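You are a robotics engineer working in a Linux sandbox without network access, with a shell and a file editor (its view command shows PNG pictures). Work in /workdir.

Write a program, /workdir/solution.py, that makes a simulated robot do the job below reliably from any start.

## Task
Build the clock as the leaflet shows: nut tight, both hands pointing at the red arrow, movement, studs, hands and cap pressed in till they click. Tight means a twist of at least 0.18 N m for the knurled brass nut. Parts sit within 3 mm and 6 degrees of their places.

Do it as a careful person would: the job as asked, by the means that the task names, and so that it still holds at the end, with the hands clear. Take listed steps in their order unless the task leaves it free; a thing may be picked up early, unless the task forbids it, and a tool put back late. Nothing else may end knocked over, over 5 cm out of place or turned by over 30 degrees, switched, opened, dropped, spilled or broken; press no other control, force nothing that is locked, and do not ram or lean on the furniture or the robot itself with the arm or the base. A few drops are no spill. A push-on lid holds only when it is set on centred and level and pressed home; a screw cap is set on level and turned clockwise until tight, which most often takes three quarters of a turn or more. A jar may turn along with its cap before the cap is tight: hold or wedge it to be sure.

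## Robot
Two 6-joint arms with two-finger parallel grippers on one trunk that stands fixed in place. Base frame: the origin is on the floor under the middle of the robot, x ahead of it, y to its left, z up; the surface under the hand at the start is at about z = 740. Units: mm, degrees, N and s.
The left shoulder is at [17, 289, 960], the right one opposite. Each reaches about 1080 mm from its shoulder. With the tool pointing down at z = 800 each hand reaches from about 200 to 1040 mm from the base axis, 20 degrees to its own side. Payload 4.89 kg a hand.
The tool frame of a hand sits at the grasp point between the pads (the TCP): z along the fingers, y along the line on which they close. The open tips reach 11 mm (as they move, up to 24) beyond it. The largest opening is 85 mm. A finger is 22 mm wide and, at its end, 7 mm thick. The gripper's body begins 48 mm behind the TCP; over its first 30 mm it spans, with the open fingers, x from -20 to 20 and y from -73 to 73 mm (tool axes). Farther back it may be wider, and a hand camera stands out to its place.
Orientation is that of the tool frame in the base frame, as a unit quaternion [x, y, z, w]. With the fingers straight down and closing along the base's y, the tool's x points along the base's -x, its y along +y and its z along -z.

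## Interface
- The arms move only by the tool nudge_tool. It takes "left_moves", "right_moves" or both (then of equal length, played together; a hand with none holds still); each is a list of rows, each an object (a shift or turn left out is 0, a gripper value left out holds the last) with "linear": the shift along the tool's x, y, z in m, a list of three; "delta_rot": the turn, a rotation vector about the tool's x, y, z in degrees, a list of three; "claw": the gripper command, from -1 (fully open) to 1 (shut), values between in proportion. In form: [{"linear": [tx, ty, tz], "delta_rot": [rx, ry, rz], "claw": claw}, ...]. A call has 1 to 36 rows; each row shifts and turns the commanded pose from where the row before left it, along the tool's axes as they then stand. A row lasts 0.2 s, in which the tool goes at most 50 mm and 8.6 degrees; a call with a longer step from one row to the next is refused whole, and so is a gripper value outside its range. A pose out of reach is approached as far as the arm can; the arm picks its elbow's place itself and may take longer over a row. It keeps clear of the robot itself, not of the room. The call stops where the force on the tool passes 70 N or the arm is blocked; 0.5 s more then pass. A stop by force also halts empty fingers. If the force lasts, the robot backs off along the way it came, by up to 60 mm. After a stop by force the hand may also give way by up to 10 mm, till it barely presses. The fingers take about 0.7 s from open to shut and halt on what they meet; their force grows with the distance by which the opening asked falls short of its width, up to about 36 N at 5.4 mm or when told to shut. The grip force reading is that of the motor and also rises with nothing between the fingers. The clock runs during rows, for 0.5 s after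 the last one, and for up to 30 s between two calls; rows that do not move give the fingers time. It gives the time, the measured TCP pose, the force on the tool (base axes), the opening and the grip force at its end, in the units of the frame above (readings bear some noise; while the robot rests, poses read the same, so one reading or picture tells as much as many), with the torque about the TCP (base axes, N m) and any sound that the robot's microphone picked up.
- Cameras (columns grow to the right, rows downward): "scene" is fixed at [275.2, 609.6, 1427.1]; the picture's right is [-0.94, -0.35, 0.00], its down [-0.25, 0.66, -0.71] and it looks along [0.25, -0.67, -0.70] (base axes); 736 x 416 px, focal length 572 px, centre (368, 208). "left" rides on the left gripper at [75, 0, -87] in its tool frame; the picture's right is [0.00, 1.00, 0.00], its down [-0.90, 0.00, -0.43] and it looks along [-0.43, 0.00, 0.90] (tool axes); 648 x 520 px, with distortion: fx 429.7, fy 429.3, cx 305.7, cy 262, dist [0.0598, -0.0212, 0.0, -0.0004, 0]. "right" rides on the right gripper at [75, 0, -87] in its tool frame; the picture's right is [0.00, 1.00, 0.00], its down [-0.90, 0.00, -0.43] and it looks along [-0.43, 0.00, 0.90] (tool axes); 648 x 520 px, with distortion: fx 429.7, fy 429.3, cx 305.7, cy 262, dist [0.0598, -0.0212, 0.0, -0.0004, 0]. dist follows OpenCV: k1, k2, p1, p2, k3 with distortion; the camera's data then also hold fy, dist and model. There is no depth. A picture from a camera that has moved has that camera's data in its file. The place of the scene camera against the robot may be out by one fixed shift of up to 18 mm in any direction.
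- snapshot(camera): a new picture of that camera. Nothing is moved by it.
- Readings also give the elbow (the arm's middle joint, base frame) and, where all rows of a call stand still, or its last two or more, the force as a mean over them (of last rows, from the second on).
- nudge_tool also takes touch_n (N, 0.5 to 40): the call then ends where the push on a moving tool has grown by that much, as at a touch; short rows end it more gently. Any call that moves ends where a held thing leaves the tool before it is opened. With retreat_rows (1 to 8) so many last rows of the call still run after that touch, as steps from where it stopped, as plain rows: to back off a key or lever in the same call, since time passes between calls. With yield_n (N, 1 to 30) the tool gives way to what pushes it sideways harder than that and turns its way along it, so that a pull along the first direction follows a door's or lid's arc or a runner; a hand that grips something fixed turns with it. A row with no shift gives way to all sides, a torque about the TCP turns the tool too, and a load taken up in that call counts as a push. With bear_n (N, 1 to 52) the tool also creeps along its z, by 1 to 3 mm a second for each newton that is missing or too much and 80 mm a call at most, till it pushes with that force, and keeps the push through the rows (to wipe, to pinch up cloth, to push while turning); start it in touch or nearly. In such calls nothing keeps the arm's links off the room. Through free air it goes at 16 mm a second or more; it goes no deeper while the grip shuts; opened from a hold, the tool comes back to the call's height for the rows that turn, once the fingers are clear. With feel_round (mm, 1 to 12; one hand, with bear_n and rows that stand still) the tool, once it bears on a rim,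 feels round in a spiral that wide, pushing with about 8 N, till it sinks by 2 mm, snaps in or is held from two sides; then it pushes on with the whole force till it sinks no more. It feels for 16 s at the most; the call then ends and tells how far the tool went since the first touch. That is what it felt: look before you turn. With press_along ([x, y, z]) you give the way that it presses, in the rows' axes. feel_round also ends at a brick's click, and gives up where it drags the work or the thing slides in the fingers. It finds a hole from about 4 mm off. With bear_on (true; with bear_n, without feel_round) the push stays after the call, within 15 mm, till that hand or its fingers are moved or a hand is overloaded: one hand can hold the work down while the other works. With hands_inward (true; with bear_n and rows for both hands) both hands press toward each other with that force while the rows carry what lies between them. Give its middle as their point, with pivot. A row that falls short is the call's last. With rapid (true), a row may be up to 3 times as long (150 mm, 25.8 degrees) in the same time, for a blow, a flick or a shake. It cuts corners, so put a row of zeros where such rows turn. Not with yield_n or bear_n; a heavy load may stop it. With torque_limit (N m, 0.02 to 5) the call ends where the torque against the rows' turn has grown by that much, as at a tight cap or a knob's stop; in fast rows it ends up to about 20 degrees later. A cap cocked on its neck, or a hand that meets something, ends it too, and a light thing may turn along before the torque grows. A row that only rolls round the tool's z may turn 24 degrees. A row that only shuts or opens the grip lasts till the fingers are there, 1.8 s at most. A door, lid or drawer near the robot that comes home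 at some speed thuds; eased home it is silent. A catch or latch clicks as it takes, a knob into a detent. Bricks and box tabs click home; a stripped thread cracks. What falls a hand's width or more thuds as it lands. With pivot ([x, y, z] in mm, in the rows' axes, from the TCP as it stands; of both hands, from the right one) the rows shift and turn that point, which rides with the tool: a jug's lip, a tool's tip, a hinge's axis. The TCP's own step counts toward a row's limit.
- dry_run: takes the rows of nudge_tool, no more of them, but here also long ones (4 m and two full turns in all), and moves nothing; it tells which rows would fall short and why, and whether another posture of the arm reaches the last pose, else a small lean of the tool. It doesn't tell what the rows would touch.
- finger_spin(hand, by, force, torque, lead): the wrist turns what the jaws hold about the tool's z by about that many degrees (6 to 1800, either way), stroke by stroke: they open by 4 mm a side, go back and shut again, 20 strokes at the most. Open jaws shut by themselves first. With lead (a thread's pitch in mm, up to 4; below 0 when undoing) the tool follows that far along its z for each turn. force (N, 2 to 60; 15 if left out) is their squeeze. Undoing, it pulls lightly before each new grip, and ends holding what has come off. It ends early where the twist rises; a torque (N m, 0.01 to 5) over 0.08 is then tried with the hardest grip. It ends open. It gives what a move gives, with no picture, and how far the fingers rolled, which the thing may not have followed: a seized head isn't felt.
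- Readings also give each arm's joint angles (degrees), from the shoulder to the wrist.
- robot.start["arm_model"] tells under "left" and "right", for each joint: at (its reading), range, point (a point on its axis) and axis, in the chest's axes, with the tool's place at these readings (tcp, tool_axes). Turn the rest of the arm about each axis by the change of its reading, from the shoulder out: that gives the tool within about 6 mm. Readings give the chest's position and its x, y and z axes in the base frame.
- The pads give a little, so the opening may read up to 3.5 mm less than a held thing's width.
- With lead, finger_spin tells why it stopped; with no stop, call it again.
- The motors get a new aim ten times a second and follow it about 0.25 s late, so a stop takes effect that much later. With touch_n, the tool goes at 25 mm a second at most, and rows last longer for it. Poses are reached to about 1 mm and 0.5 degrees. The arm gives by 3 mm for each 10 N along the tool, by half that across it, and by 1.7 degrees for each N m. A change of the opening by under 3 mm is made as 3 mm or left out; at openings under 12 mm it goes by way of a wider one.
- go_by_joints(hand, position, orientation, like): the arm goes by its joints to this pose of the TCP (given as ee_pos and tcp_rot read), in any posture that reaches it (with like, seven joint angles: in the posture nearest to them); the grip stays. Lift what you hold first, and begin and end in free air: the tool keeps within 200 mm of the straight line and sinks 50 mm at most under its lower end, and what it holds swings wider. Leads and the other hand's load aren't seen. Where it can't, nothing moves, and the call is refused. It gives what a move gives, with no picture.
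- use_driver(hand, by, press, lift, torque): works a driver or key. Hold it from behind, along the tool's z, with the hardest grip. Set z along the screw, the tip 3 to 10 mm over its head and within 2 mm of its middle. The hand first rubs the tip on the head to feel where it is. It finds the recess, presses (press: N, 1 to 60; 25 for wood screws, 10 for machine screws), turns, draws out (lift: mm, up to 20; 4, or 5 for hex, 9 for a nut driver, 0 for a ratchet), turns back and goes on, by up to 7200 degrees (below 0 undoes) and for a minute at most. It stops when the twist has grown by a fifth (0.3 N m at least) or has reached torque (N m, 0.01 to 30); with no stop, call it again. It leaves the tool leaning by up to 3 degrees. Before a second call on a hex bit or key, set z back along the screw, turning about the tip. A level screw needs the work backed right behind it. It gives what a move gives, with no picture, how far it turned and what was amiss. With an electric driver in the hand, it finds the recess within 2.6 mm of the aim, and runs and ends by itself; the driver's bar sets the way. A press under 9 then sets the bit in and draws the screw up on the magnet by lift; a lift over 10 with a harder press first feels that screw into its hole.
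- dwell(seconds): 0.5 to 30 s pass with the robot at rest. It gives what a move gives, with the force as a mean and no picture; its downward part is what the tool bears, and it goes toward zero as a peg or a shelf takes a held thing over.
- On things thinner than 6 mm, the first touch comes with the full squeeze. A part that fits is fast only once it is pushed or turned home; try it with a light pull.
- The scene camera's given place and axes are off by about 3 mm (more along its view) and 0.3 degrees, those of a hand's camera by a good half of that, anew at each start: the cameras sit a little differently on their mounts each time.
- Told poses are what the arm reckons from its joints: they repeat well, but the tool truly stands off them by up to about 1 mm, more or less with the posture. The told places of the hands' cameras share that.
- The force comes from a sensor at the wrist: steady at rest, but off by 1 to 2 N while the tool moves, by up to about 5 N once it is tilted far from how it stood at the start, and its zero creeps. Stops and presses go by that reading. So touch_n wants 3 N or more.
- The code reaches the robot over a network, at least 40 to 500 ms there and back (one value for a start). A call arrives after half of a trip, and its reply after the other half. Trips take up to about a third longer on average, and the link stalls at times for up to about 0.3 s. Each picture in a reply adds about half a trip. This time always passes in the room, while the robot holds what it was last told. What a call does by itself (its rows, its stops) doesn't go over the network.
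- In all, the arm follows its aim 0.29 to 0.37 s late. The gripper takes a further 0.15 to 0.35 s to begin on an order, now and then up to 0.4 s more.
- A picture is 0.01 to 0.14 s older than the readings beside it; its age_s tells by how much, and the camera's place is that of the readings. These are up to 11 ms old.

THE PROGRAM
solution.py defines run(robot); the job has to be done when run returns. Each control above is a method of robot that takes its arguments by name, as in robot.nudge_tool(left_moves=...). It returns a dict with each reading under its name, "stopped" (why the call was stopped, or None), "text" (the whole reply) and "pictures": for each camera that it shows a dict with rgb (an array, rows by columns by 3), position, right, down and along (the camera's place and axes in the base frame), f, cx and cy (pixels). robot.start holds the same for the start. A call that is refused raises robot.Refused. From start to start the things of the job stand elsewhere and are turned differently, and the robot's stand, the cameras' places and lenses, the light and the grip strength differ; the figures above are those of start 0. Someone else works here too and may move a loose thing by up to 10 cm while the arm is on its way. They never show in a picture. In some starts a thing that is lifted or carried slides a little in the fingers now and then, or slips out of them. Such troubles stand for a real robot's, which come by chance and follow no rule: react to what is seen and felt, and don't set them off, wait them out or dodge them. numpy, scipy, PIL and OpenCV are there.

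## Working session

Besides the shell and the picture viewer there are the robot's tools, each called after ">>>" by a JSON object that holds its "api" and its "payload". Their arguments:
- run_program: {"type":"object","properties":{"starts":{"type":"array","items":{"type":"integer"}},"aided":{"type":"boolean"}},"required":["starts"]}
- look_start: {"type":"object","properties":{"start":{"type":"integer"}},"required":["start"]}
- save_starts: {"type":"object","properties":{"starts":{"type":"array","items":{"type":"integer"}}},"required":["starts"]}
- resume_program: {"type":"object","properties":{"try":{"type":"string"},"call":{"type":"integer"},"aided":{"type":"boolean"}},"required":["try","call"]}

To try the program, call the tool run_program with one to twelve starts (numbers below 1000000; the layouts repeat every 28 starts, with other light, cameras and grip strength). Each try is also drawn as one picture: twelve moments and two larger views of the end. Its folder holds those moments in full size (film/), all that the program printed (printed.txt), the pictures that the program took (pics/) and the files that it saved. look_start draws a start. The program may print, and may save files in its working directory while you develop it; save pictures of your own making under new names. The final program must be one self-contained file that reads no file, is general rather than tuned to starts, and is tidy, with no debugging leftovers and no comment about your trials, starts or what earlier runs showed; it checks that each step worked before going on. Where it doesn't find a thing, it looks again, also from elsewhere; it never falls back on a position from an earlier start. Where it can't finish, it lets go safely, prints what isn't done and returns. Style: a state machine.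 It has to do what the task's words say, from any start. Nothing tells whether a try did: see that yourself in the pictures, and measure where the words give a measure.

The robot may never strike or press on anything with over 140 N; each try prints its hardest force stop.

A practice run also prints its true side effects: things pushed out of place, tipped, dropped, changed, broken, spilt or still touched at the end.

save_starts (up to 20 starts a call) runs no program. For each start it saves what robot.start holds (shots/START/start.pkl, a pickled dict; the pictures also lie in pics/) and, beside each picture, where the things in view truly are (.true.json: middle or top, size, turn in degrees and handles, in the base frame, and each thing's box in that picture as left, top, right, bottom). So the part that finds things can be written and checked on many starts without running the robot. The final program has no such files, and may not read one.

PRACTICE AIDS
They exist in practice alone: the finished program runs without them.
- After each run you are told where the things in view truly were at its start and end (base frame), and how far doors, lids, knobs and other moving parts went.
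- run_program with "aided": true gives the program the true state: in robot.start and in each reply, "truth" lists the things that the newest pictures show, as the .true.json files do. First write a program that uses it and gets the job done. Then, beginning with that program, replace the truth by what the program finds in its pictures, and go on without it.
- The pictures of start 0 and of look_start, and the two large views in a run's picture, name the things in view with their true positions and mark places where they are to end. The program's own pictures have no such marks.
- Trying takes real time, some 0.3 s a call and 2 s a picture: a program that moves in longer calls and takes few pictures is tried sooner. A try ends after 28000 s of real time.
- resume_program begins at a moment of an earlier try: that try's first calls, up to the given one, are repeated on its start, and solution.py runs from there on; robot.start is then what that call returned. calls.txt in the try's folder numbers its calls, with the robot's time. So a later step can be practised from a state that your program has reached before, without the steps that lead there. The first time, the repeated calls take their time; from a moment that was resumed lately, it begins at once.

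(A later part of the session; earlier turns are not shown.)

```bash
cd /workdir && cat src/a_geometry.py src/b_vision.py
```

```text
"""Builds the resin clock in the order of its leaflet.

Lengths are in mm and angles in degrees, in the base frame unless said otherwise.
A pose is a 4 x 4 matrix. A part's z axis points up when it sits in the clock.
"""
import itertools
from dataclasses import dataclass

import cv2
import numpy as np
from scipy.optimize import least_squares
from scipy.spatial.transform import Rotation

X, Y, Z = np.eye(3)
TABLE = 740.0
HANDS = ("left", "right")
SIDE = {"left": 1.0, "right": -1.0}
OTHER = {"left": "right", "right": "left"}


# ---------------------------------------------------------------- geometry

def unit(v):
    return np.asarray(v, float) / np.linalg.norm(v)


def turn(axis, degrees):
    return cv2.Rodrigues(np.asarray(axis, float) * np.radians(degrees))[0]


def turn_vector(matrix):
    return Rotation.from_matrix(matrix).as_rotvec(degrees=True)


def angle_between(a, b):
    return float(np.degrees(np.arccos(np.clip(unit(a) @ unit(b), -1, 1))))


def wrapped(degrees):
    return (degrees + 180.0) % 360.0 - 180.0


def heading(degrees):
    return np.array([np.cos(np.radians(degrees)), np.sin(np.radians(degrees)), 0.0])


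def bearing(v):
    return float(np.degrees(np.arctan2(v[1], v[0])))


def frame(z, x):
    """The axes with this z, and with x as near to the given one as can be."""
    z = unit(z)
    x = unit(x - z * (z @ x))
    return np.column_stack([x, np.cross(z, x), z])


def pose(position=(0, 0, 0), axes=None):
    out = np.eye(4)
    out[:3, 3] = position
    if axes is not None:
        out[:3, :3] = axes
    return out


def shifted(at, by):
    return pose(at[:3, 3] + by, at[:3, :3])


def carry(at, points):
    return np.asarray(points, float) @ at[:3, :3].T + at[:3, 3]


def inverse(at):
    return pose(-at[:3, :3].T @ at[:3, 3], at[:3, :3].T)


def level_distance(a, b):
    return float(np.hypot(a[0] - b[0], a[1] - b[1]))


def lathe(*profile, sides=32):
    """Corner points of a convex turned piece with this (radius, z) profile."""
    a = np.linspace(0, 2 * np.pi, sides, endpoint=False)
    return np.vstack([np.column_stack([r * np.cos(a), r * np.sin(a), np.full(sides, z)])
                      for r, z in profile])


def prism(outline, *levels):
    return np.array([(x, y, z) for z in levels for x, y in outline], float)


def block(xs, ys, zs):
    return np.array(list(itertools.product(xs, ys, zs)), float)


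# ---------------------------------------------------------------- the kit

DIAL_RADIUS, DIAL_HEIGHT = 95.0, 16.0
HOLE_RING, HOLE_CHAMFER = 77.0, 1.2
RACK_SIZE, RACK_PITCH = np.array([126.0, 84.0, 18.0]), 42.0
HEAD, PIN = 12.0, 8.0
CASE_HEIGHT, BUSH_TOP, TUBE_TOP, SPINDLE_TOP = 16.0, 32.0, 39.5, 52.0
CASE_OUTLINE = [(18, -6), (18, 6), (6, 18), (-14, 18), (-18, 14), (-18, -14), (-14, -18), (6, -18)]


@dataclass(frozen=True, eq=False)
class Kind:
    """One sort of part: its look, its convex pieces and the round piece that it is held by."""
    name: str
    colour: str
    pieces: tuple
    width: float
    middle: float
    pin: float = 0.0
    keyed: bool = False

    @property
    def points(self):
        return np.vstack(self.pieces)


def stud(name, colour, width, pin):
    r, p = width / 2, pin / 2
    return Kind(name, colour, (lathe((r - 0.3, 0), (r, 0.4), (r, HEAD - 1.5), (r - 1.2, HEAD)),
                               lathe((p, 0), (p, 0.8 - PIN), (p - 0.7, -PIN), sides=20)),
                width, HEAD / 2, pin)


def clock_hand(name, width, blade, length):
    tip = [(length - blade / 2 + blade / 2 * np.cos(a), blade / 2 * np.sin(a))
           for a in np.linspace(-np.pi / 2, np.pi / 2, 9)]
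    return Kind(name, "dark", (lathe((width / 2, 0), (width / 2, 6)),
                               prism([(0, blade / 2), (0, -blade / 2)] + tip, 0.5, 4.5)),
                width, 3.0, keyed=True)


MOVEMENT = Kind("movement", "works", (prism(CASE_OUTLINE, 0.3, CASE_HEIGHT - 0.3),
                                      lathe((4.4, CASE_HEIGHT), (4.4, BUSH_TOP), sides=16),
                                      lathe((3.6, BUSH_TOP), (3.6, TUBE_TOP), sides=16),
                                      lathe((2.1, TUBE_TOP), (2.1, SPINDLE_TOP), sides=12)),
                9.0, CASE_HEIGHT / 2, keyed=True)
COVER = Kind("cover", "yellow", (lathe((28.5, 0), (28.5, 9.2), (27.7, 10), sides=48),), 57.0, 5.0)
WASHER = Kind("washer", "steel", (lathe((11.8, 0), (11.8, 3)),), 23.6, 1.5)
NUT = Kind("nut", "brass", (lathe((14, 0), (14, 8)),), 28.0, 4.0)
TEAL = stud("teal stud", "teal", 21.0, 8.6)
ORANGE = stud("orange stud", "orange", 15.6, 6.3)
HOUR = clock_hand("hour hand", 16.0, 10.0, 44.0)
MINUTE = clock_hand("minute hand", 14.0, 8.0, 63.0)
CAP = Kind("cap", "red", (lathe((6.8, 0), (6.8, 10.8), (5.8, 12)),), 13.6, 6.0)
KINDS = (MOVEMENT, COVER, WASHER, NUT, TEAL, ORANGE, HOUR, MINUTE, CAP)


@dataclass(eq=False)
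class Part:
    kind: Kind
    pose: np.ndarray
    misfit: float = 0.0

    @property
    def middle(self):
        return carry(self.pose, Z * self.kind.middle)

    @property
    def axis(self):
        return self.pose[:3, 2]

    @property
    def tilt(self):
        return angle_between(self.axis, Z)

    @property
    def points(self):
        return carry(self.pose, self.kind.points)


def hole_places(dial):
    """The twelve stud holes at the dial's top, clockwise from the arrow (the dial's x axis)."""
    return carry(dial, [HOLE_RING * heading(-30 * k) + DIAL_HEIGHT * Z for k in range(12)])


def hole_kind(k):
    return TEAL if k % 3 == 0 else ORANGE


# ---------------------------------------------------------------- the gripper

CAMERA_PLACE = np.array([75.0, 0.0, -87.0])
FINGER_HALF_WIDTH = 11.0


def tip_reach(gap):
    """How far the finger tips stand beyond the TCP at this opening."""
    return float(np.sqrt(57.15 ** 2 - (gap / 2 - 6) ** 2) - 32.85)


def finger_pieces(gap):
    """Convex pieces that cover the fingers as the hand's camera sees them, in tool axes."""
    tip, g = tip_reach(gap), gap / 2
    pad = block((-11, 11), (g, g + 7.5), (tip - 38, tip))
    back = np.vstack([block((-8, 8), (g + 5, g + 14.5), (tip - 4,)),
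                      block((-14, 14), (g + 1, g + 20), (tip - 36,))])
    links = np.vstack([block((-14, 14), (g + 1, g + 42), (tip - 36,)),
                       block((-20, 20), (min(g, 8), 80), (-52,))])
    return [piece * (1, sign, 1) for sign in (1, -1) for piece in (pad, back, links)]


# ---------------------------------------------------------------- pictures

def log_colours(rgb):
    """Redness, yellowness and lightness of each pixel; the first two don't change in shade."""
    r, g, b = np.moveaxis(np.log(rgb + 4.0), -1, 0)
    return np.stack([r - g, g - b, g])


def least(*terms):
    return np.minimum.reduce(terms)


def darkness(red, yellow, light):
    return least(-0.42 - light - red, -0.45 - 0.35 * (light + red) - 2.2 * yellow + 0 * red, 0.25 - np.abs(red + 0.15))


# Each rule is positive on its colour; the arguments are taken against the table's wood.
COLOURS = {
    "teal": lambda red, yellow, light: -0.40 - red,
    "orange": lambda red, yellow, light: least(red - 0.25, yellow + 0.07, 0.22 + 0.55 * red - yellow),
    "red": lambda red, yellow, light: least(red - 0.42, 0.02 - yellow + 0.08 * red),
    "yellow": lambda red, yellow, light: least(yellow - 0.15, 0.05 + 0.6 * yellow - red),
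    "brass": lambda red, yellow, light: least(yellow - 0.22, 0.6 * yellow - 0.05 - red),
    "steel": lambda red, yellow, light: least(-0.10 - yellow - 0.5 * red, red + 0.35, light + 0.9),
    "pale": lambda red, yellow, light: least(-0.15 - yellow, red + 0.35, light + 0.55),
    "dark": darkness,
    "works": lambda red, yellow, light: np.maximum.reduce([
        darkness(red, yellow, light), least(yellow - 0.2, 0.9 * yellow - red),
        least(-0.14 - yellow, -0.05 - red, red + 0.3)]),
}


class View:
    """One picture of a hand's camera, freed of distortion, with the place it was taken from."""

    def __init__(self, picture, hand, tool, gap, wood=None):
        self.hand, self.tool = hand, tool
        self.lens = np.array([[picture["f"], 0, picture["cx"]],
                              [0, picture["fy"], picture["cy"]], [0, 0, 1.0]])
        rgb = cv2.undistort(np.ascontiguousarray(picture["rgb"]), self.lens,
                            np.array(picture["dist"], float))
        self.rgb = cv2.GaussianBlur(rgb.astype(np.float32), (0, 0), 0.7)
        self.told = pose(picture["position"], frame(np.array(picture["along"], float),
                                                    np.array(picture["right"], float)))
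        self.correct(np.zeros(6))
        self.gap = gap
        self.clear = self.clear_pixels(5)
        self.logs = log_colours(self.rgb)
        self.wood = np.median(self.logs[:, self.clear], axis=1) if wood is None else wood
        self.scores = {}

    def correct(self, fix):
        """Applies the error of the camera's mount: a shift in tool axes and a turn of its own."""
        self.position = self.told[:3, 3] + self.tool[:3, :3] @ fix[:3]
        self.axes = self.told[:3, :3] @ turn(fix[3:], 1.0)
        self.matrix = self.lens @ self.axes.T

    def clear_pixels(self, margin):
        """The pixels that lie within the picture and that the fingers don't cover."""
        cover = np.ones(self.rgb.shape[:2], np.uint8)
        cover[8:-8, 9:-9] = 0
        fingers = self.paint([carry(self.tool, piece) for piece in finger_pieces(self.gap)])
        return (cover | cv2.dilate(fingers, np.ones((2 * margin + 1,) * 2, np.uint8))) == 0

    def project(self, points):
        p = (np.asarray(points, float) - self.position) @ self.matrix.T
        return p[..., :2] / np.maximum(p[..., 2:], 1.0)

    def on_level(self, pixel, z):
        ray = np.linalg.solve(self.matrix, [pixel[0], pixel[1], 1.0])
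        return self.position + ray * (z - self.position[2]) / min(ray[2], -0.05)

    def pixel_size(self, point):
        return max(float((point - self.position) @ self.axes[:, 2]), 1.0) / self.lens[0, 0]

    def sees(self, points):
        u, v = np.moveaxis(np.rint(self.project(points)).astype(int), -1, 0)
        rows, columns = self.clear.shape
        return self.clear[np.clip(v, 0, rows - 1), np.clip(u, 0, columns - 1)]

    def paint(self, pieces):
        canvas = np.zeros(self.rgb.shape[:2], np.uint8)
        for piece in pieces:
            hull = cv2.convexHull(np.clip(self.project(piece), -4000, 4000).astype(np.float32))
            cv2.fillConvexPoly(canvas, np.rint(hull * 16).astype(np.int32), 1, shift=4)
        return canvas

    def score(self, colour):
        if colour not in self.scores:
            against_wood = self.logs - self.wood[:, None, None]
            self.scores[colour] = COLOURS[colour](*against_wood).astype(np.float32)
        return self.scores[colour]

    def flatten(self, image, corner, size, step):
        """The image as it lies on the level of corner, with columns along x and rows along y."""
        to_pixels = self.matrix @ np.column_stack([X * step, Y * step, corner - self.position])
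        return cv2.warpPerspective(image, to_pixels, size, flags=cv2.INTER_LINEAR | cv2.WARP_INVERSE_MAP)

    def blobs(self, colour, z):
        """Place on level z and area of each patch of this colour."""
        mask = ((self.score(colour) > 0) & self.clear).astype(np.uint8)
        mask = cv2.morphologyEx(mask, cv2.MORPH_OPEN, np.ones((3, 3), np.uint8))
        for contour in cv2.findContours(mask, cv2.RETR_CCOMP, cv2.CHAIN_APPROX_NONE)[0]:
            m = cv2.moments(contour)
            if m["m00"] > 12 and cv2.contourArea(contour, True) < 0:
                place = self.on_level((m["m10"] / m["m00"], m["m01"] / m["m00"]), z)
                yield place, (m["m00"] + 0.5 * len(contour)) * self.pixel_size(place) ** 2


# ---------------------------------------------------------------- fitting outlines

class EdgeMap:
    """Signed distance in mm to the edge of a colour, in the piece of a view round a point."""

    def __init__(self, view, colour, point, reach):
        self.view, self.step = view, view.pixel_size(point)
        half = int(min(reach / self.step * 1.3, 330)) + 6
        self.zoom = 3 if half < 60 else 2
        self.corner = np.rint(view.project(point)) - half
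        window = np.array([[1 / self.zoom, 0, self.corner[0]], [0, 1 / self.zoom, self.corner[1]]])
        score = cv2.warpAffine(view.score(colour), window, (2 * half * self.zoom,) * 2,
                               flags=cv2.INTER_LINEAR | cv2.WARP_INVERSE_MAP, borderValue=-1)
        mask = cv2.medianBlur((score > 0).astype(np.uint8), 5)
        for contour in cv2.findContours(mask, cv2.RETR_LIST, cv2.CHAIN_APPROX_SIMPLE)[0]:
            area = cv2.contourArea(contour, True) * (self.step / self.zoom) ** 2
            if 0 < area < 130:
                cv2.drawContours(mask, [contour], -1, 1, -1)
        outside = cv2.distanceTransform(1 - mask, cv2.DIST_L2, 5)
        inside = cv2.distanceTransform(mask, cv2.DIST_L2, 5)
        signed = np.clip(np.where(mask > 0, 0.5 - inside, outside - 0.5), -500, 500)
        self.field = cv2.GaussianBlur((signed * self.step / self.zoom).astype(np.float32), (0, 0), 1.0)

    def distance(self, points):
        at = ((self.view.project(points) - self.corner) * self.zoom).astype(np.float32)
        at = at.reshape(-1, points.shape[-2], 2)
        return cv2.remap(self.field, at[..., 0], at[..., 1], cv2.INTER_LINEAR,
                         borderMode=cv2.BORDER_REPLICATE).reshape(points.shape[:-1]).astype(float)


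def outline(view, pieces, spacing):
    """Points of the pieces that lie on their joint outline in the view."""
    hulls, rims = [], []
    for piece in pieces:
        pixels = view.project(piece)
        order = cv2.convexHull(pixels.astype(np.float32), returnPoints=False).ravel()
        ring = np.r_[order, order[0]]
        edges = np.diff(pixels[ring], axis=0)
        lengths = np.hypot(*edges.T) + 1e-9
        run = np.r_[0, np.cumsum(lengths)]
        marks = np.linspace(0, run[-1], max(8, int(run[-1] / spacing)), endpoint=False)
        rims.append(np.column_stack([np.interp(marks, run, piece[ring, i]) for i in range(3)]))
        normals = np.column_stack([edges[:, 1], -edges[:, 0]]) / lengths[:, None]
        hulls.append((normals, (normals * pixels[order]).sum(1)))
    kept = []
    for i, rim in enumerate(rims):
        pixels, free = view.project(rim), np.ones(len(rim), bool)
        for j, (normals, offsets) in enumerate(hulls):
            if j != i:
                free &= (pixels @ normals.T - offsets).max(1) > 0.5
        kept.append(rim[free])
    return np.vstack(kept)


def moved_by(at, pivot, change):
    """The pose shifted by change[:3] and turned about the pivot by change[3:]."""
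    spin = turn(change[3:], 1.0)
    return pose(pivot + change[:3] + spin @ (at[:3, 3] - pivot), spin @ at[:3, :3])


def fit_outline(part, maps, freedom, hidden=None, rounds=10):
    """Moves the part till its outline lies on the edges in the maps.

    Each row of freedom is a shift and turn (six numbers) by which the part is likely to be out.
    The result's misfit runs from 0 (all of the outline found) to 1 (none of it).
    """
    kind, pivot = part.kind, part.middle
    freedom = np.array(freedom, float).reshape(-1, 6)
    size = np.linalg.norm(kind.points - Z * kind.middle, axis=1).max()
    probes = 0.3 / (np.linalg.norm(freedom[:, :3], axis=1) + np.linalg.norm(freedom[:, 3:], axis=1) * size / 57)
    amounts = np.zeros(len(freedom))
    for i in range(rounds + 1):
        at = moved_by(part.pose, pivot, amounts @ freedom)
        pieces = [carry(at, piece) for piece in kind.pieces]
        nearby = [np.eye(4)] + [moved_by(part.pose, pivot, amounts @ freedom + row * probe) @ inverse(at)
                                for row, probe in zip(freedom, probes) if i < rounds]
        found, widths = [], []
        for edges in maps:
            points = outline(edges.view, pieces, max(1.5, size / 16 / edges.step))
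            points = points[edges.view.sees(points)]
            if hidden is not None and len(points):
                points = points[~hidden(edges.view, points)]
            if len(points):
                found.append(edges.distance(np.stack([carry(near, points) for near in nearby])))
                widths.append(np.full(len(points), 0.3 + 0.5 * edges.step))
        if sum(map(len, widths)) < 10:
            return Part(kind, at, 1.0)
        found, widths = np.hstack(found), np.concatenate(widths)
        errors = found[0]
        if i == rounds:
            loose = 2 * widths if rounds else 6 * widths
            return Part(kind, at, float(np.mean(errors ** 2 / (errors ** 2 + loose ** 2))))
        slopes = (found[1:] - errors).T / probes
        soft = widths * max(1.0, 6.0 * 0.7 ** i)
        weights = 1 / (1 + (errors / soft) ** 2) / (3 * widths) ** 2
        system = slopes.T @ (slopes * weights[:, None]) + np.eye(len(amounts))
        amounts = amounts - np.linalg.solve(system, slopes.T @ (errors * weights) + amounts)


def freedoms(shifts=(), turns=()):
    return [np.r_[s, 0, 0, 0] for s in shifts] + [np.r_[0, 0, 0, t] for t in turns]


def resting_poses(kind, place):
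    """The ways in which a part of this kind may rest with its middle over the place."""
    def at(axes, z):
        return pose(np.array([place[0], place[1], z]) - axes[:, 2] * kind.middle, axes)

    def on_table(axes, lift=0.0):
        return at(axes, TABLE + lift - ((kind.points - Z * kind.middle) @ axes[2]).min())

    upright, upside_down = np.eye(3), frame(-Z, X)
    if kind is MOVEMENT:
        return [on_table(turn(Z, a)) for a in range(0, 360, 15)] + [
            on_table(frame(heading(a), Z) @ turn(Z, b)) for a in range(0, 360, 20) for b in (0, 90, 180, 270, 45, -45)]
    if kind in (HOUR, MINUTE):
        along = kind.points[:, 0].max() * 0.36
        return [shifted(on_table(turn(Z, a), lift), -along * heading(a))
                for a in range(0, 360, 10) for lift in (0, 16)]
    poses = [on_table(upright, lift) for lift in (0, 10, 17)]
    if kind.pin or kind is CAP:
        poses += [on_table(frame(heading(a), Z), lift) for a in range(0, 360, 30) for lift in (0, 14)]
    if kind.pin:
        poses += [on_table(upside_down, lift) for lift in (0, 14)]
    return poses


def fit_part(kind, place, views, hidden=None):
    """The pose that best explains what the views show round the place."""
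    size = np.linalg.norm(kind.points - Z * kind.middle, axis=1).max()
    maps = [EdgeMap(view, kind.colour, place, size + 14) for view in views]
    slide = freedoms([8 * X, 8 * Y, (5 if len(maps) > 1 else 0.5) * Z])
    guesses = [fit_outline(Part(kind, at), maps, slide, hidden, 0) for at in resting_poses(kind, place)]
    guesses.sort(key=lambda guess: guess.misfit)
    fits = []
    for guess in guesses[:14 if kind is MOVEMENT else 8]:
        turns = [25 * Z] if kind.keyed or guess.tilt > 45 and guess.tilt < 135 else []
        if kind.pin:
            turns += [20 * np.cross(guess.axis, Z)] if turns else [4 * X, 4 * Y]
        fit = fit_outline(guess, maps, slide + freedoms(turns=turns), hidden)
        fit.misfit += 0.03 * max(0.0, TABLE - 1.5 - fit.points[:, 2].min())
        fits.append(fit)
    return min(fits, key=lambda fit: fit.misfit)
```

```bash
cd /workdir && cat src/c_dial.py src/e_motion.py src/z_dev.py
```

```text
# ---------------------------------------------------------------- the dial

ARROW_RING = 48.5


def hole_sightings(view, dial, slack=4.0):
    """The stud holes that show empty in the view, as {number: pixel of the hole's middle}."""
    step, found = 0.2, {}
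    for k, place in enumerate(hole_places(dial) - HOLE_CHAMFER * Z):
        radius = hole_kind(k).pin / 2 + 0.15
        half = radius + slack + 1
        corner, n = place - half * (X + Y), int(2 * half / step)
        if not view.sees([place + (radius + 1) * heading(a) for a in range(0, 360, 60)]).all():
            continue
        patch = view.flatten(view.rgb, corner, (n, n), step)[..., 0]
        low, high = np.percentile(patch, [2, 70])
        if low > 0.62 * high:
            continue
        dark = (patch < (low + high) / 2).astype(np.uint8)
        _, _, stats, centres = cv2.connectedComponentsWithStats(dark)
        for (x, y, w, h, area), centre in zip(stats[1:], centres[1:]):
            whole = x > 0 and y > 0 and x + w < n and y + h < n
            round_ = abs(w - h) * step < 1.2 and area > 0.7 * w * h
            if whole and round_ and abs(np.sqrt(area / np.pi) * step - radius) < 0.5:
                found[k] = view.project(corner + step * np.r_[centre, 0])
    return found


def rim_sightings(view, dial, slack=6.0):
    """Pixels of the dial's upper edge, where it stands against the table."""
    top = carry(dial, DIAL_HEIGHT * Z)
    radii = np.arange(DIAL_RADIUS - slack, DIAL_RADIUS + slack, 0.25)
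    pixels = []
    for a in range(0, 360, 4):
        line = top + radii[:, None] * heading(a)
        if (view.position - line[0]) @ heading(a) > 0 or not view.sees(line[::8]).all():
            continue
        at = view.project(line).astype(np.float32)[None]
        score = cv2.remap(view.score("pale"), at[..., 0], at[..., 1], cv2.INTER_LINEAR)[0]
        pale = np.flatnonzero(score > 0)
        if len(pale) > 6 and pale[-1] < len(radii) - 4 and len(pale) == pale[-1] + 1:
            pixels.append(at[0, pale[-1]] / 2 + at[0, pale[-1] + 1] / 2)
    return pixels


def arrow_bearing(views, top):
    """The way from the dial's middle to its red arrow, or None where that doesn't show."""
    bearings = [bearing(place - top) for view in views for place, area in view.blobs("red", top[2])
                if abs(level_distance(place, top) - ARROW_RING) < 7 and 85 < area < 220]
    if not bearings:
        return None
    return bearings[0] + float(np.median(wrapped(np.array(bearings) - bearings[0])))


def refine_dial(dial, views, slack=4.0):
    """The dial's pose from its holes and rim, or None if it doesn't show within slack of there."""
    holes = [(view, k, pixel) for view in views for k, pixel in hole_sightings(view, dial, slack).items()]
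    rim = [(view, pixel) for view in views for pixel in rim_sightings(view, dial, slack + 2)]
    if len(holes) < 2 and len(rim) < 10:
        return None
    rim_from = np.array([view.position for view, _ in rim]).reshape(-1, 3)
    rim_rays = np.array([view.on_level(pixel, TABLE) for view, pixel in rim]).reshape(-1, 3) - rim_from

    def placed(x):
        return pose([dial[0, 3] + x[0], dial[1, 3] + x[1], TABLE + x[2]], turn(Z, x[3]) @ dial[:3, :3])

    def errors(x):
        at = placed(x)
        places = hole_places(at) - HOLE_CHAMFER * Z
        of_holes = [(view.on_level(pixel, places[k, 2]) - places[k])[:2] / 0.15 for view, k, pixel in holes]
        points = rim_from + rim_rays * ((at[2, 3] + DIAL_HEIGHT - rim_from[:, 2]) / rim_rays[:, 2])[:, None]
        of_rim = (np.hypot(*(points - at[:3, 3])[:, :2].T) - DIAL_RADIUS + 0.35) / 0.8
        return np.concatenate(of_holes + [of_rim, x / (8.0, 8.0, 0.7, 3.0)])

    start = least_squares(errors, np.zeros(4), loss="soft_l1").x
    result = least_squares(errors, start, loss="cauchy")
    out_by = np.abs(result.fun[:-4]) * np.r_[[0.15] * (2 * len(holes)), [0.8] * len(rim)]
    return placed(result.x) if np.median(out_by) < 0.35 * slack else None


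def find_dial(views):
    """Searches the table for a pale disc with bare wood round it and a red arrow on it."""
    corner, size, step = np.array([200.0, -600.0, TABLE + DIAL_HEIGHT]), (225, 300), 4.0
    pale, seen = np.zeros(size[::-1], np.float32), np.zeros(size[::-1], np.float32)
    for view in views:
        pale += view.flatten(((view.score("pale") > 0) & view.clear).astype(np.float32), corner, size, step)
        seen += view.flatten(view.clear.astype(np.float32), corner, size, step)
    radius = np.hypot(*np.mgrid[-28:29, -28:29]) * step
    disc, ring = (radius > 30) & (radius < DIAL_RADIUS - 2), (radius > DIAL_RADIUS + 3) & (radius < 112)
    kernel = (disc / disc.sum() - ring / ring.sum()).astype(np.float32)
    match = cv2.filter2D((pale + 0.05) / (seen + 0.1), -1, kernel)
    for _ in range(3):
        row, column = np.unravel_index(np.argmax(match), match.shape)
        if match[row, column] < 0.4:
            break
        cv2.circle(match, (int(column), int(row)), 12, 0, -1)
        top = corner + step * np.array([column, row, 0])
        way = arrow_bearing(views, top)
        dial = None if way is None else refine_dial(pose(top - DIAL_HEIGHT * Z, turn(Z, way)), views, 8.0)
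        if dial is not None:
            way = arrow_bearing(views, carry(dial, DIAL_HEIGHT * Z))
            return refine_dial(dial if way is None else pose(dial[:3, 3], turn(Z, way)), views, 8.0)
    return None


def mount_error(dial, views):
    """The error of a hand camera's given place and axes, from the dial's holes in several views."""
    sightings = [hole_sightings(view, dial, 7.0) for view in views]
    if sum(len(found) >= 5 for found in sightings) < 3:
        return None

    def errors(x):
        places = hole_places(pose(dial[:3, 3] * (1, 1, 0) + TABLE * Z + x[6:9], turn(Z, x[9]) @ dial[:3, :3]))
        out = [x[:6] / (3.0, 3.0, 3.0, 0.25, 0.25, 0.25), x[8:9] / 0.3]
        for view, found in zip(views, sightings):
            view.correct(x[:6])
            out += [(view.project(places[k] - HOLE_CHAMFER * Z) - pixel) / 0.5 for k, pixel in found.items()]
        return np.concatenate(out)

    result = least_squares(errors, np.zeros(10), loss="soft_l1")
    return result.x[:6] if np.median(np.abs(result.fun)) < 1.0 else None


# ---------------------------------------------------------------- the arms

ROW_SHIFT, ROW_TURN, MOST_ROWS = 46.0, 8.3, 36
FULL_GAP = 85.0


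class Trouble(Exception):
    """A step didn't work out; the job goes on from a new look at the table."""


class Arm:
    """Kinematics of one arm, from the model that the robot gives."""

    JOINTS = [0, 1, 3, 4, 5, 6]

    def __init__(self, model, chest):
        self.zero = np.array(model["at"], float)[self.JOINTS]
        self.limits = np.array(model["range"], float)[self.JOINTS] + (6, -6)
        self.limits[2, 0] = 14.0
        self.limits[4] = 18.0, 162.0
        self.points = carry(chest, model["point"])[self.JOINTS]
        self.axes = np.array([unit(chest[:3, :3] @ model["axis"][j]) for j in self.JOINTS])
        tool_x, _, tool_z = np.array(model["tool_axes"], float)
        self.tool = chest @ pose(model["tcp"], frame(tool_z, tool_x))

    def forward(self, angles):
        """The tool's pose, and a point and the axis of each joint."""
        chain, points, axes = np.eye(4), [], []
        for point, axis, angle in zip(self.points, self.axes, angles - self.zero):
            points.append(carry(chain, point))
            axes.append(chain[:3, :3] @ axis)
            spin = turn(axis, angle)
            chain = chain @ pose(point - spin @ point, spin)
        return chain @ self.tool, np.array(points), np.array(axes)

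    def solve(self, goal):
        """Joint angles for the pose, in the posture of the start, or None if it is out of reach."""
        angles = self.zero.copy()
        for whole in (False, True):
            for _ in range(25):
                at, points, axes = self.forward(angles)
                if whole:
                    askew = cv2.Rodrigues(goal[:3, :3] @ at[:3, :3].T)[0].ravel()
                else:
                    askew = np.cross(at[:3, 2], goal[:3, 2])
                error = np.r_[goal[:3, 3] - at[:3, 3], 400 * askew]
                if np.linalg.norm(error) < (0.5 if whole else 10.0):
                    break
                slopes = np.vstack([np.cross(axes, at[:3, 3] - points).T, 400 * axes.T])
                change = np.degrees(np.linalg.solve(slopes.T @ slopes + 200 * np.eye(6), slopes.T @ error))
                angles += change * min(1.0, 25 / np.abs(change).max())
            else:
                return None
            roll = bearing(at[:3, :3].T @ goal[:3, 0]) * np.sign(axes[5] @ at[:3, 2])
            angles[5] = wrapped(angles[5] + (0 if whole else roll))
        return angles if np.all((angles > self.limits[:, 0]) & (angles < self.limits[:, 1])) else None


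def claw_for(gap):
    return float(np.clip(1 - 2 * gap / FULL_GAP, -1, 1))


def between(a, b, share):
    spin = turn(turn_vector(a[:3, :3].T @ b[:3, :3]), share)
    return pose(a[:3, 3] + share * (b[:3, 3] - a[:3, 3]), a[:3, :3] @ spin)


def row_count(a, b, shift=ROW_SHIFT):
    """How many rows it takes from one pose to the other, not rounded."""
    return max(np.linalg.norm(b[:3, 3] - a[:3, 3]) / shift,
               np.linalg.norm(turn_vector(a[:3, :3].T @ b[:3, :3])) / ROW_TURN)


def straight(a, b, shift=ROW_SHIFT):
    n = max(1, int(np.ceil(row_count(a, b, shift))))
    return [between(a, b, (i + 1) / n) for i in range(n)]


class Rig:
    """The robot's hands and cameras. It keeps the pose that each hand was last told to take."""

    def __init__(self, robot):
        self.robot, self.readings = robot, dict(robot.start)
        chest = pose(robot.start["chest position"], np.array(robot.start["chest axes"], float).T)
        self.arms = {hand: Arm(robot.start["arm_model"][hand], chest) for hand in HANDS}
        self.aim = {hand: self.tool(hand) for hand in HANDS}
        self.aim_age = dict.fromkeys(HANDS, 5)
        self.mount = {hand: np.zeros(6) for hand in HANDS}
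        self.wood = dict.fromkeys(HANDS)
        self.sounds = ""

    def tool(self, hand):
        return pose(self.readings[hand + "_ee_pos"], Rotation.from_quat(self.readings[hand + "_tcp_rot"]).as_matrix())

    def angles(self, hand):
        return np.array(self.readings[hand + "_joint angles"], float)[Arm.JOINTS]

    def gap(self, hand):
        return self.readings[hand + "_finger_gap"]

    def force(self, hand):
        return np.array(self.readings[hand + "_wrist_force"], float)

    def call(self, control, **arguments):
        try:
            reply = getattr(self.robot, control)(**arguments)
        except self.robot.Refused as refusal:
            raise Trouble(f"{control} was refused: {refusal}") from None
        self.readings.update(reply)
        self.sounds += reply["text"]
        return reply

    def snapshot(self, hand):
        picture = self.call("snapshot", camera=hand)["pictures"][hand]
        view = View(picture, hand, self.tool(hand), self.gap(hand), self.wood[hand])
        view.correct(self.mount[hand])
        self.wood[hand] = view.wood
        return view

    def forget_aim(self, hand):
        self.aim[hand], self.aim_age[hand] = self.tool(hand), 1

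    def follow(self, paths, gaps=None, **options):
        """Plays lists of poses, a row each, and tells why the call stopped early, if it did."""
        gaps = gaps or {}
        length = max(map(len, paths.values()))
        for first in range(0, length, MOST_ROWS):
            moves = {}
            for hand, path in paths.items():
                moves[hand + "_moves"] = rows = []
                for i in range(first, min(length, first + MOST_ROWS)):
                    goal = path[min(i, len(path) - 1)]
                    step = inverse(self.aim[hand]) @ goal
                    rows.append({"linear": (step[:3, 3] / 1000).round(7).tolist(),
                                 "delta_rot": turn_vector(step[:3, :3]).round(5).tolist()})
                    self.aim[hand] = goal
                if hand in gaps and first == 0:
                    rows[0]["claw"] = claw_for(gaps[hand])
            stopped = self.call("nudge_tool", **moves, **options)["stopped"]
            for hand in paths:
                self.reconcile(hand, bool(stopped) or "bear_n" in options)
            if stopped:
                return stopped
        return None

    def reconcile(self, hand, lost):
        """After a stop the aim starts anew at the reading, and then settles over the next moves."""
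        if lost or row_count(self.aim[hand], self.tool(hand), 25.0) > 0.25:
            self.forget_aim(hand)
        else:
            self.aim_age[hand] += 1
            self.aim[hand] = between(self.aim[hand], self.tool(hand), 1 / min(self.aim_age[hand], 8))

    def grip(self, hand, gap):
        self.call("nudge_tool", **{hand + "_moves": [{"claw": claw_for(gap)}]})
        return self.gap(hand)

    def slide(self, hand, goal, shift=ROW_SHIFT, gap=None, **options):
        return self.follow({hand: straight(self.aim[hand], goal, shift)},
                           None if gap is None else {hand: gap}, **options)

    def route(self, hand, goal, height):
        """A way to the goal: up to the height, across with each joint turning evenly, and down."""
        arm, start = self.arms[hand], self.aim[hand]
        above_start = shifted(start, Z * max(0.0, height - start[2, 3]))
        above_goal = shifted(goal, Z * max(0.0, height - goal[2, 3]))
        first, last = self.angles(hand), arm.solve(goal)
        if last is None:
            raise Trouble(f"the {hand} hand can't reach {goal[:3, 3].round()}")
        askew = [inverse(arm.forward(q)[0]) @ at for q, at in ((first, start), (last, goal))]
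        n = max(1, int(np.ceil(max(row_count(above_start, above_goal), np.abs(last - first)[3:].max() / 12))))
        while True:
            across = [pose(between(above_start, above_goal, t)[:3, 3],
                           (arm.forward(first + t * (last - first))[0] @ between(*askew, t))[:3, :3])
                      for t in np.arange(1, n + 1) / n]
            longest = max(row_count(a, b) for a, b in zip([above_start] + across, across))
            if longest < 1.02:
                break
            n = max(n + 1, int(n * longest))
        up = straight(start, above_start) if height > start[2, 3] + 1 else []
        down = straight(above_goal, goal) if height > goal[2, 3] + 1 else []
        return up + across + down

    def travel(self, goals, height=0.0, gaps=None):
        """Takes one hand or both to poses in free air."""
        for _ in range(2):
            stopped = self.follow({hand: self.route(hand, goal, height) for hand, goal in goals.items()}, gaps)
            if all(row_count(self.tool(hand), goal, 12.0) < 0.3 for hand, goal in goals.items()):
                return
            if stopped:
                raise Trouble(f"a move was stopped: {stopped}")
        raise Trouble("a hand didn't get to its place")


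def tool_axes(yaw, lean=0.0):
    """Fingers down, the camera behind them as seen along the yaw, the tips leaning ahead."""
    return turn(Z, yaw) @ turn(Y, -lean) @ np.diag([-1.0, 1.0, -1.0])


# ---- development harness (not part of the final program)
import pickle as _pickle, time as _time
np.set_printoptions(precision=2, suppress=True, linewidth=220)
_RESUME = None


class _Recorder:
    def __init__(self, robot):
        self.robot, self.Refused, self.start, self.n = robot, robot.Refused, robot.start, 0
        self.file, self.old = open("log.pkl", "wb"), None
        if _RESUME:
            self.old = open("/workdir/runs/%s/log.pkl" % _RESUME[0], "rb")
            self.start = self.replay("start")
        self.store("start", {}, self.start)

    def replay(self, name):
        was, _, reply = _pickle.load(self.old)
        assert was == name, "replay differs at call %d: %s, was %s" % (self.n + 1, name, was)
        reply["pictures"] = {c: dict(p, rgb=cv2.imdecode(p["rgb"], 1)) for c, p in reply["pictures"].items()}
        return reply

    def store(self, name, kw, reply):
        out = dict(reply)
        out["pictures"] = {c: dict(p, rgb=cv2.imencode(".png", p["rgb"])[1]) for c, p in reply.get("pictures", {}).items()}
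        _pickle.dump((name, kw, out), self.file); self.file.flush()

    def __getattr__(self, name):
        def call(**kw):
            if _RESUME and self.n < _RESUME[1]:
                reply = self.replay(name)
            else:
                reply = getattr(self.robot, name)(**kw)
            self.n += 1
            self.store(name, kw, reply)
            return reply
        return call


_run = run


def run(robot):
    import traceback
    recorder, out, plain = _Recorder(robot), open("notes.txt", "w"), print
    def to_file(*a, **k):
        plain(f"[{recorder.n}]", *a, file=out); out.flush()
    globals()["print"] = to_file
    globals()["_recorder"] = recorder
    t = _time.time()
    try:
        _run(recorder)
    except Exception:
        to_file(traceback.format_exc())
        plain("CRASH", traceback.format_exc()[-200:])
    plain("real time %.0f s, cpu %.0f s" % (_time.time() - t, _time.process_time()))
```

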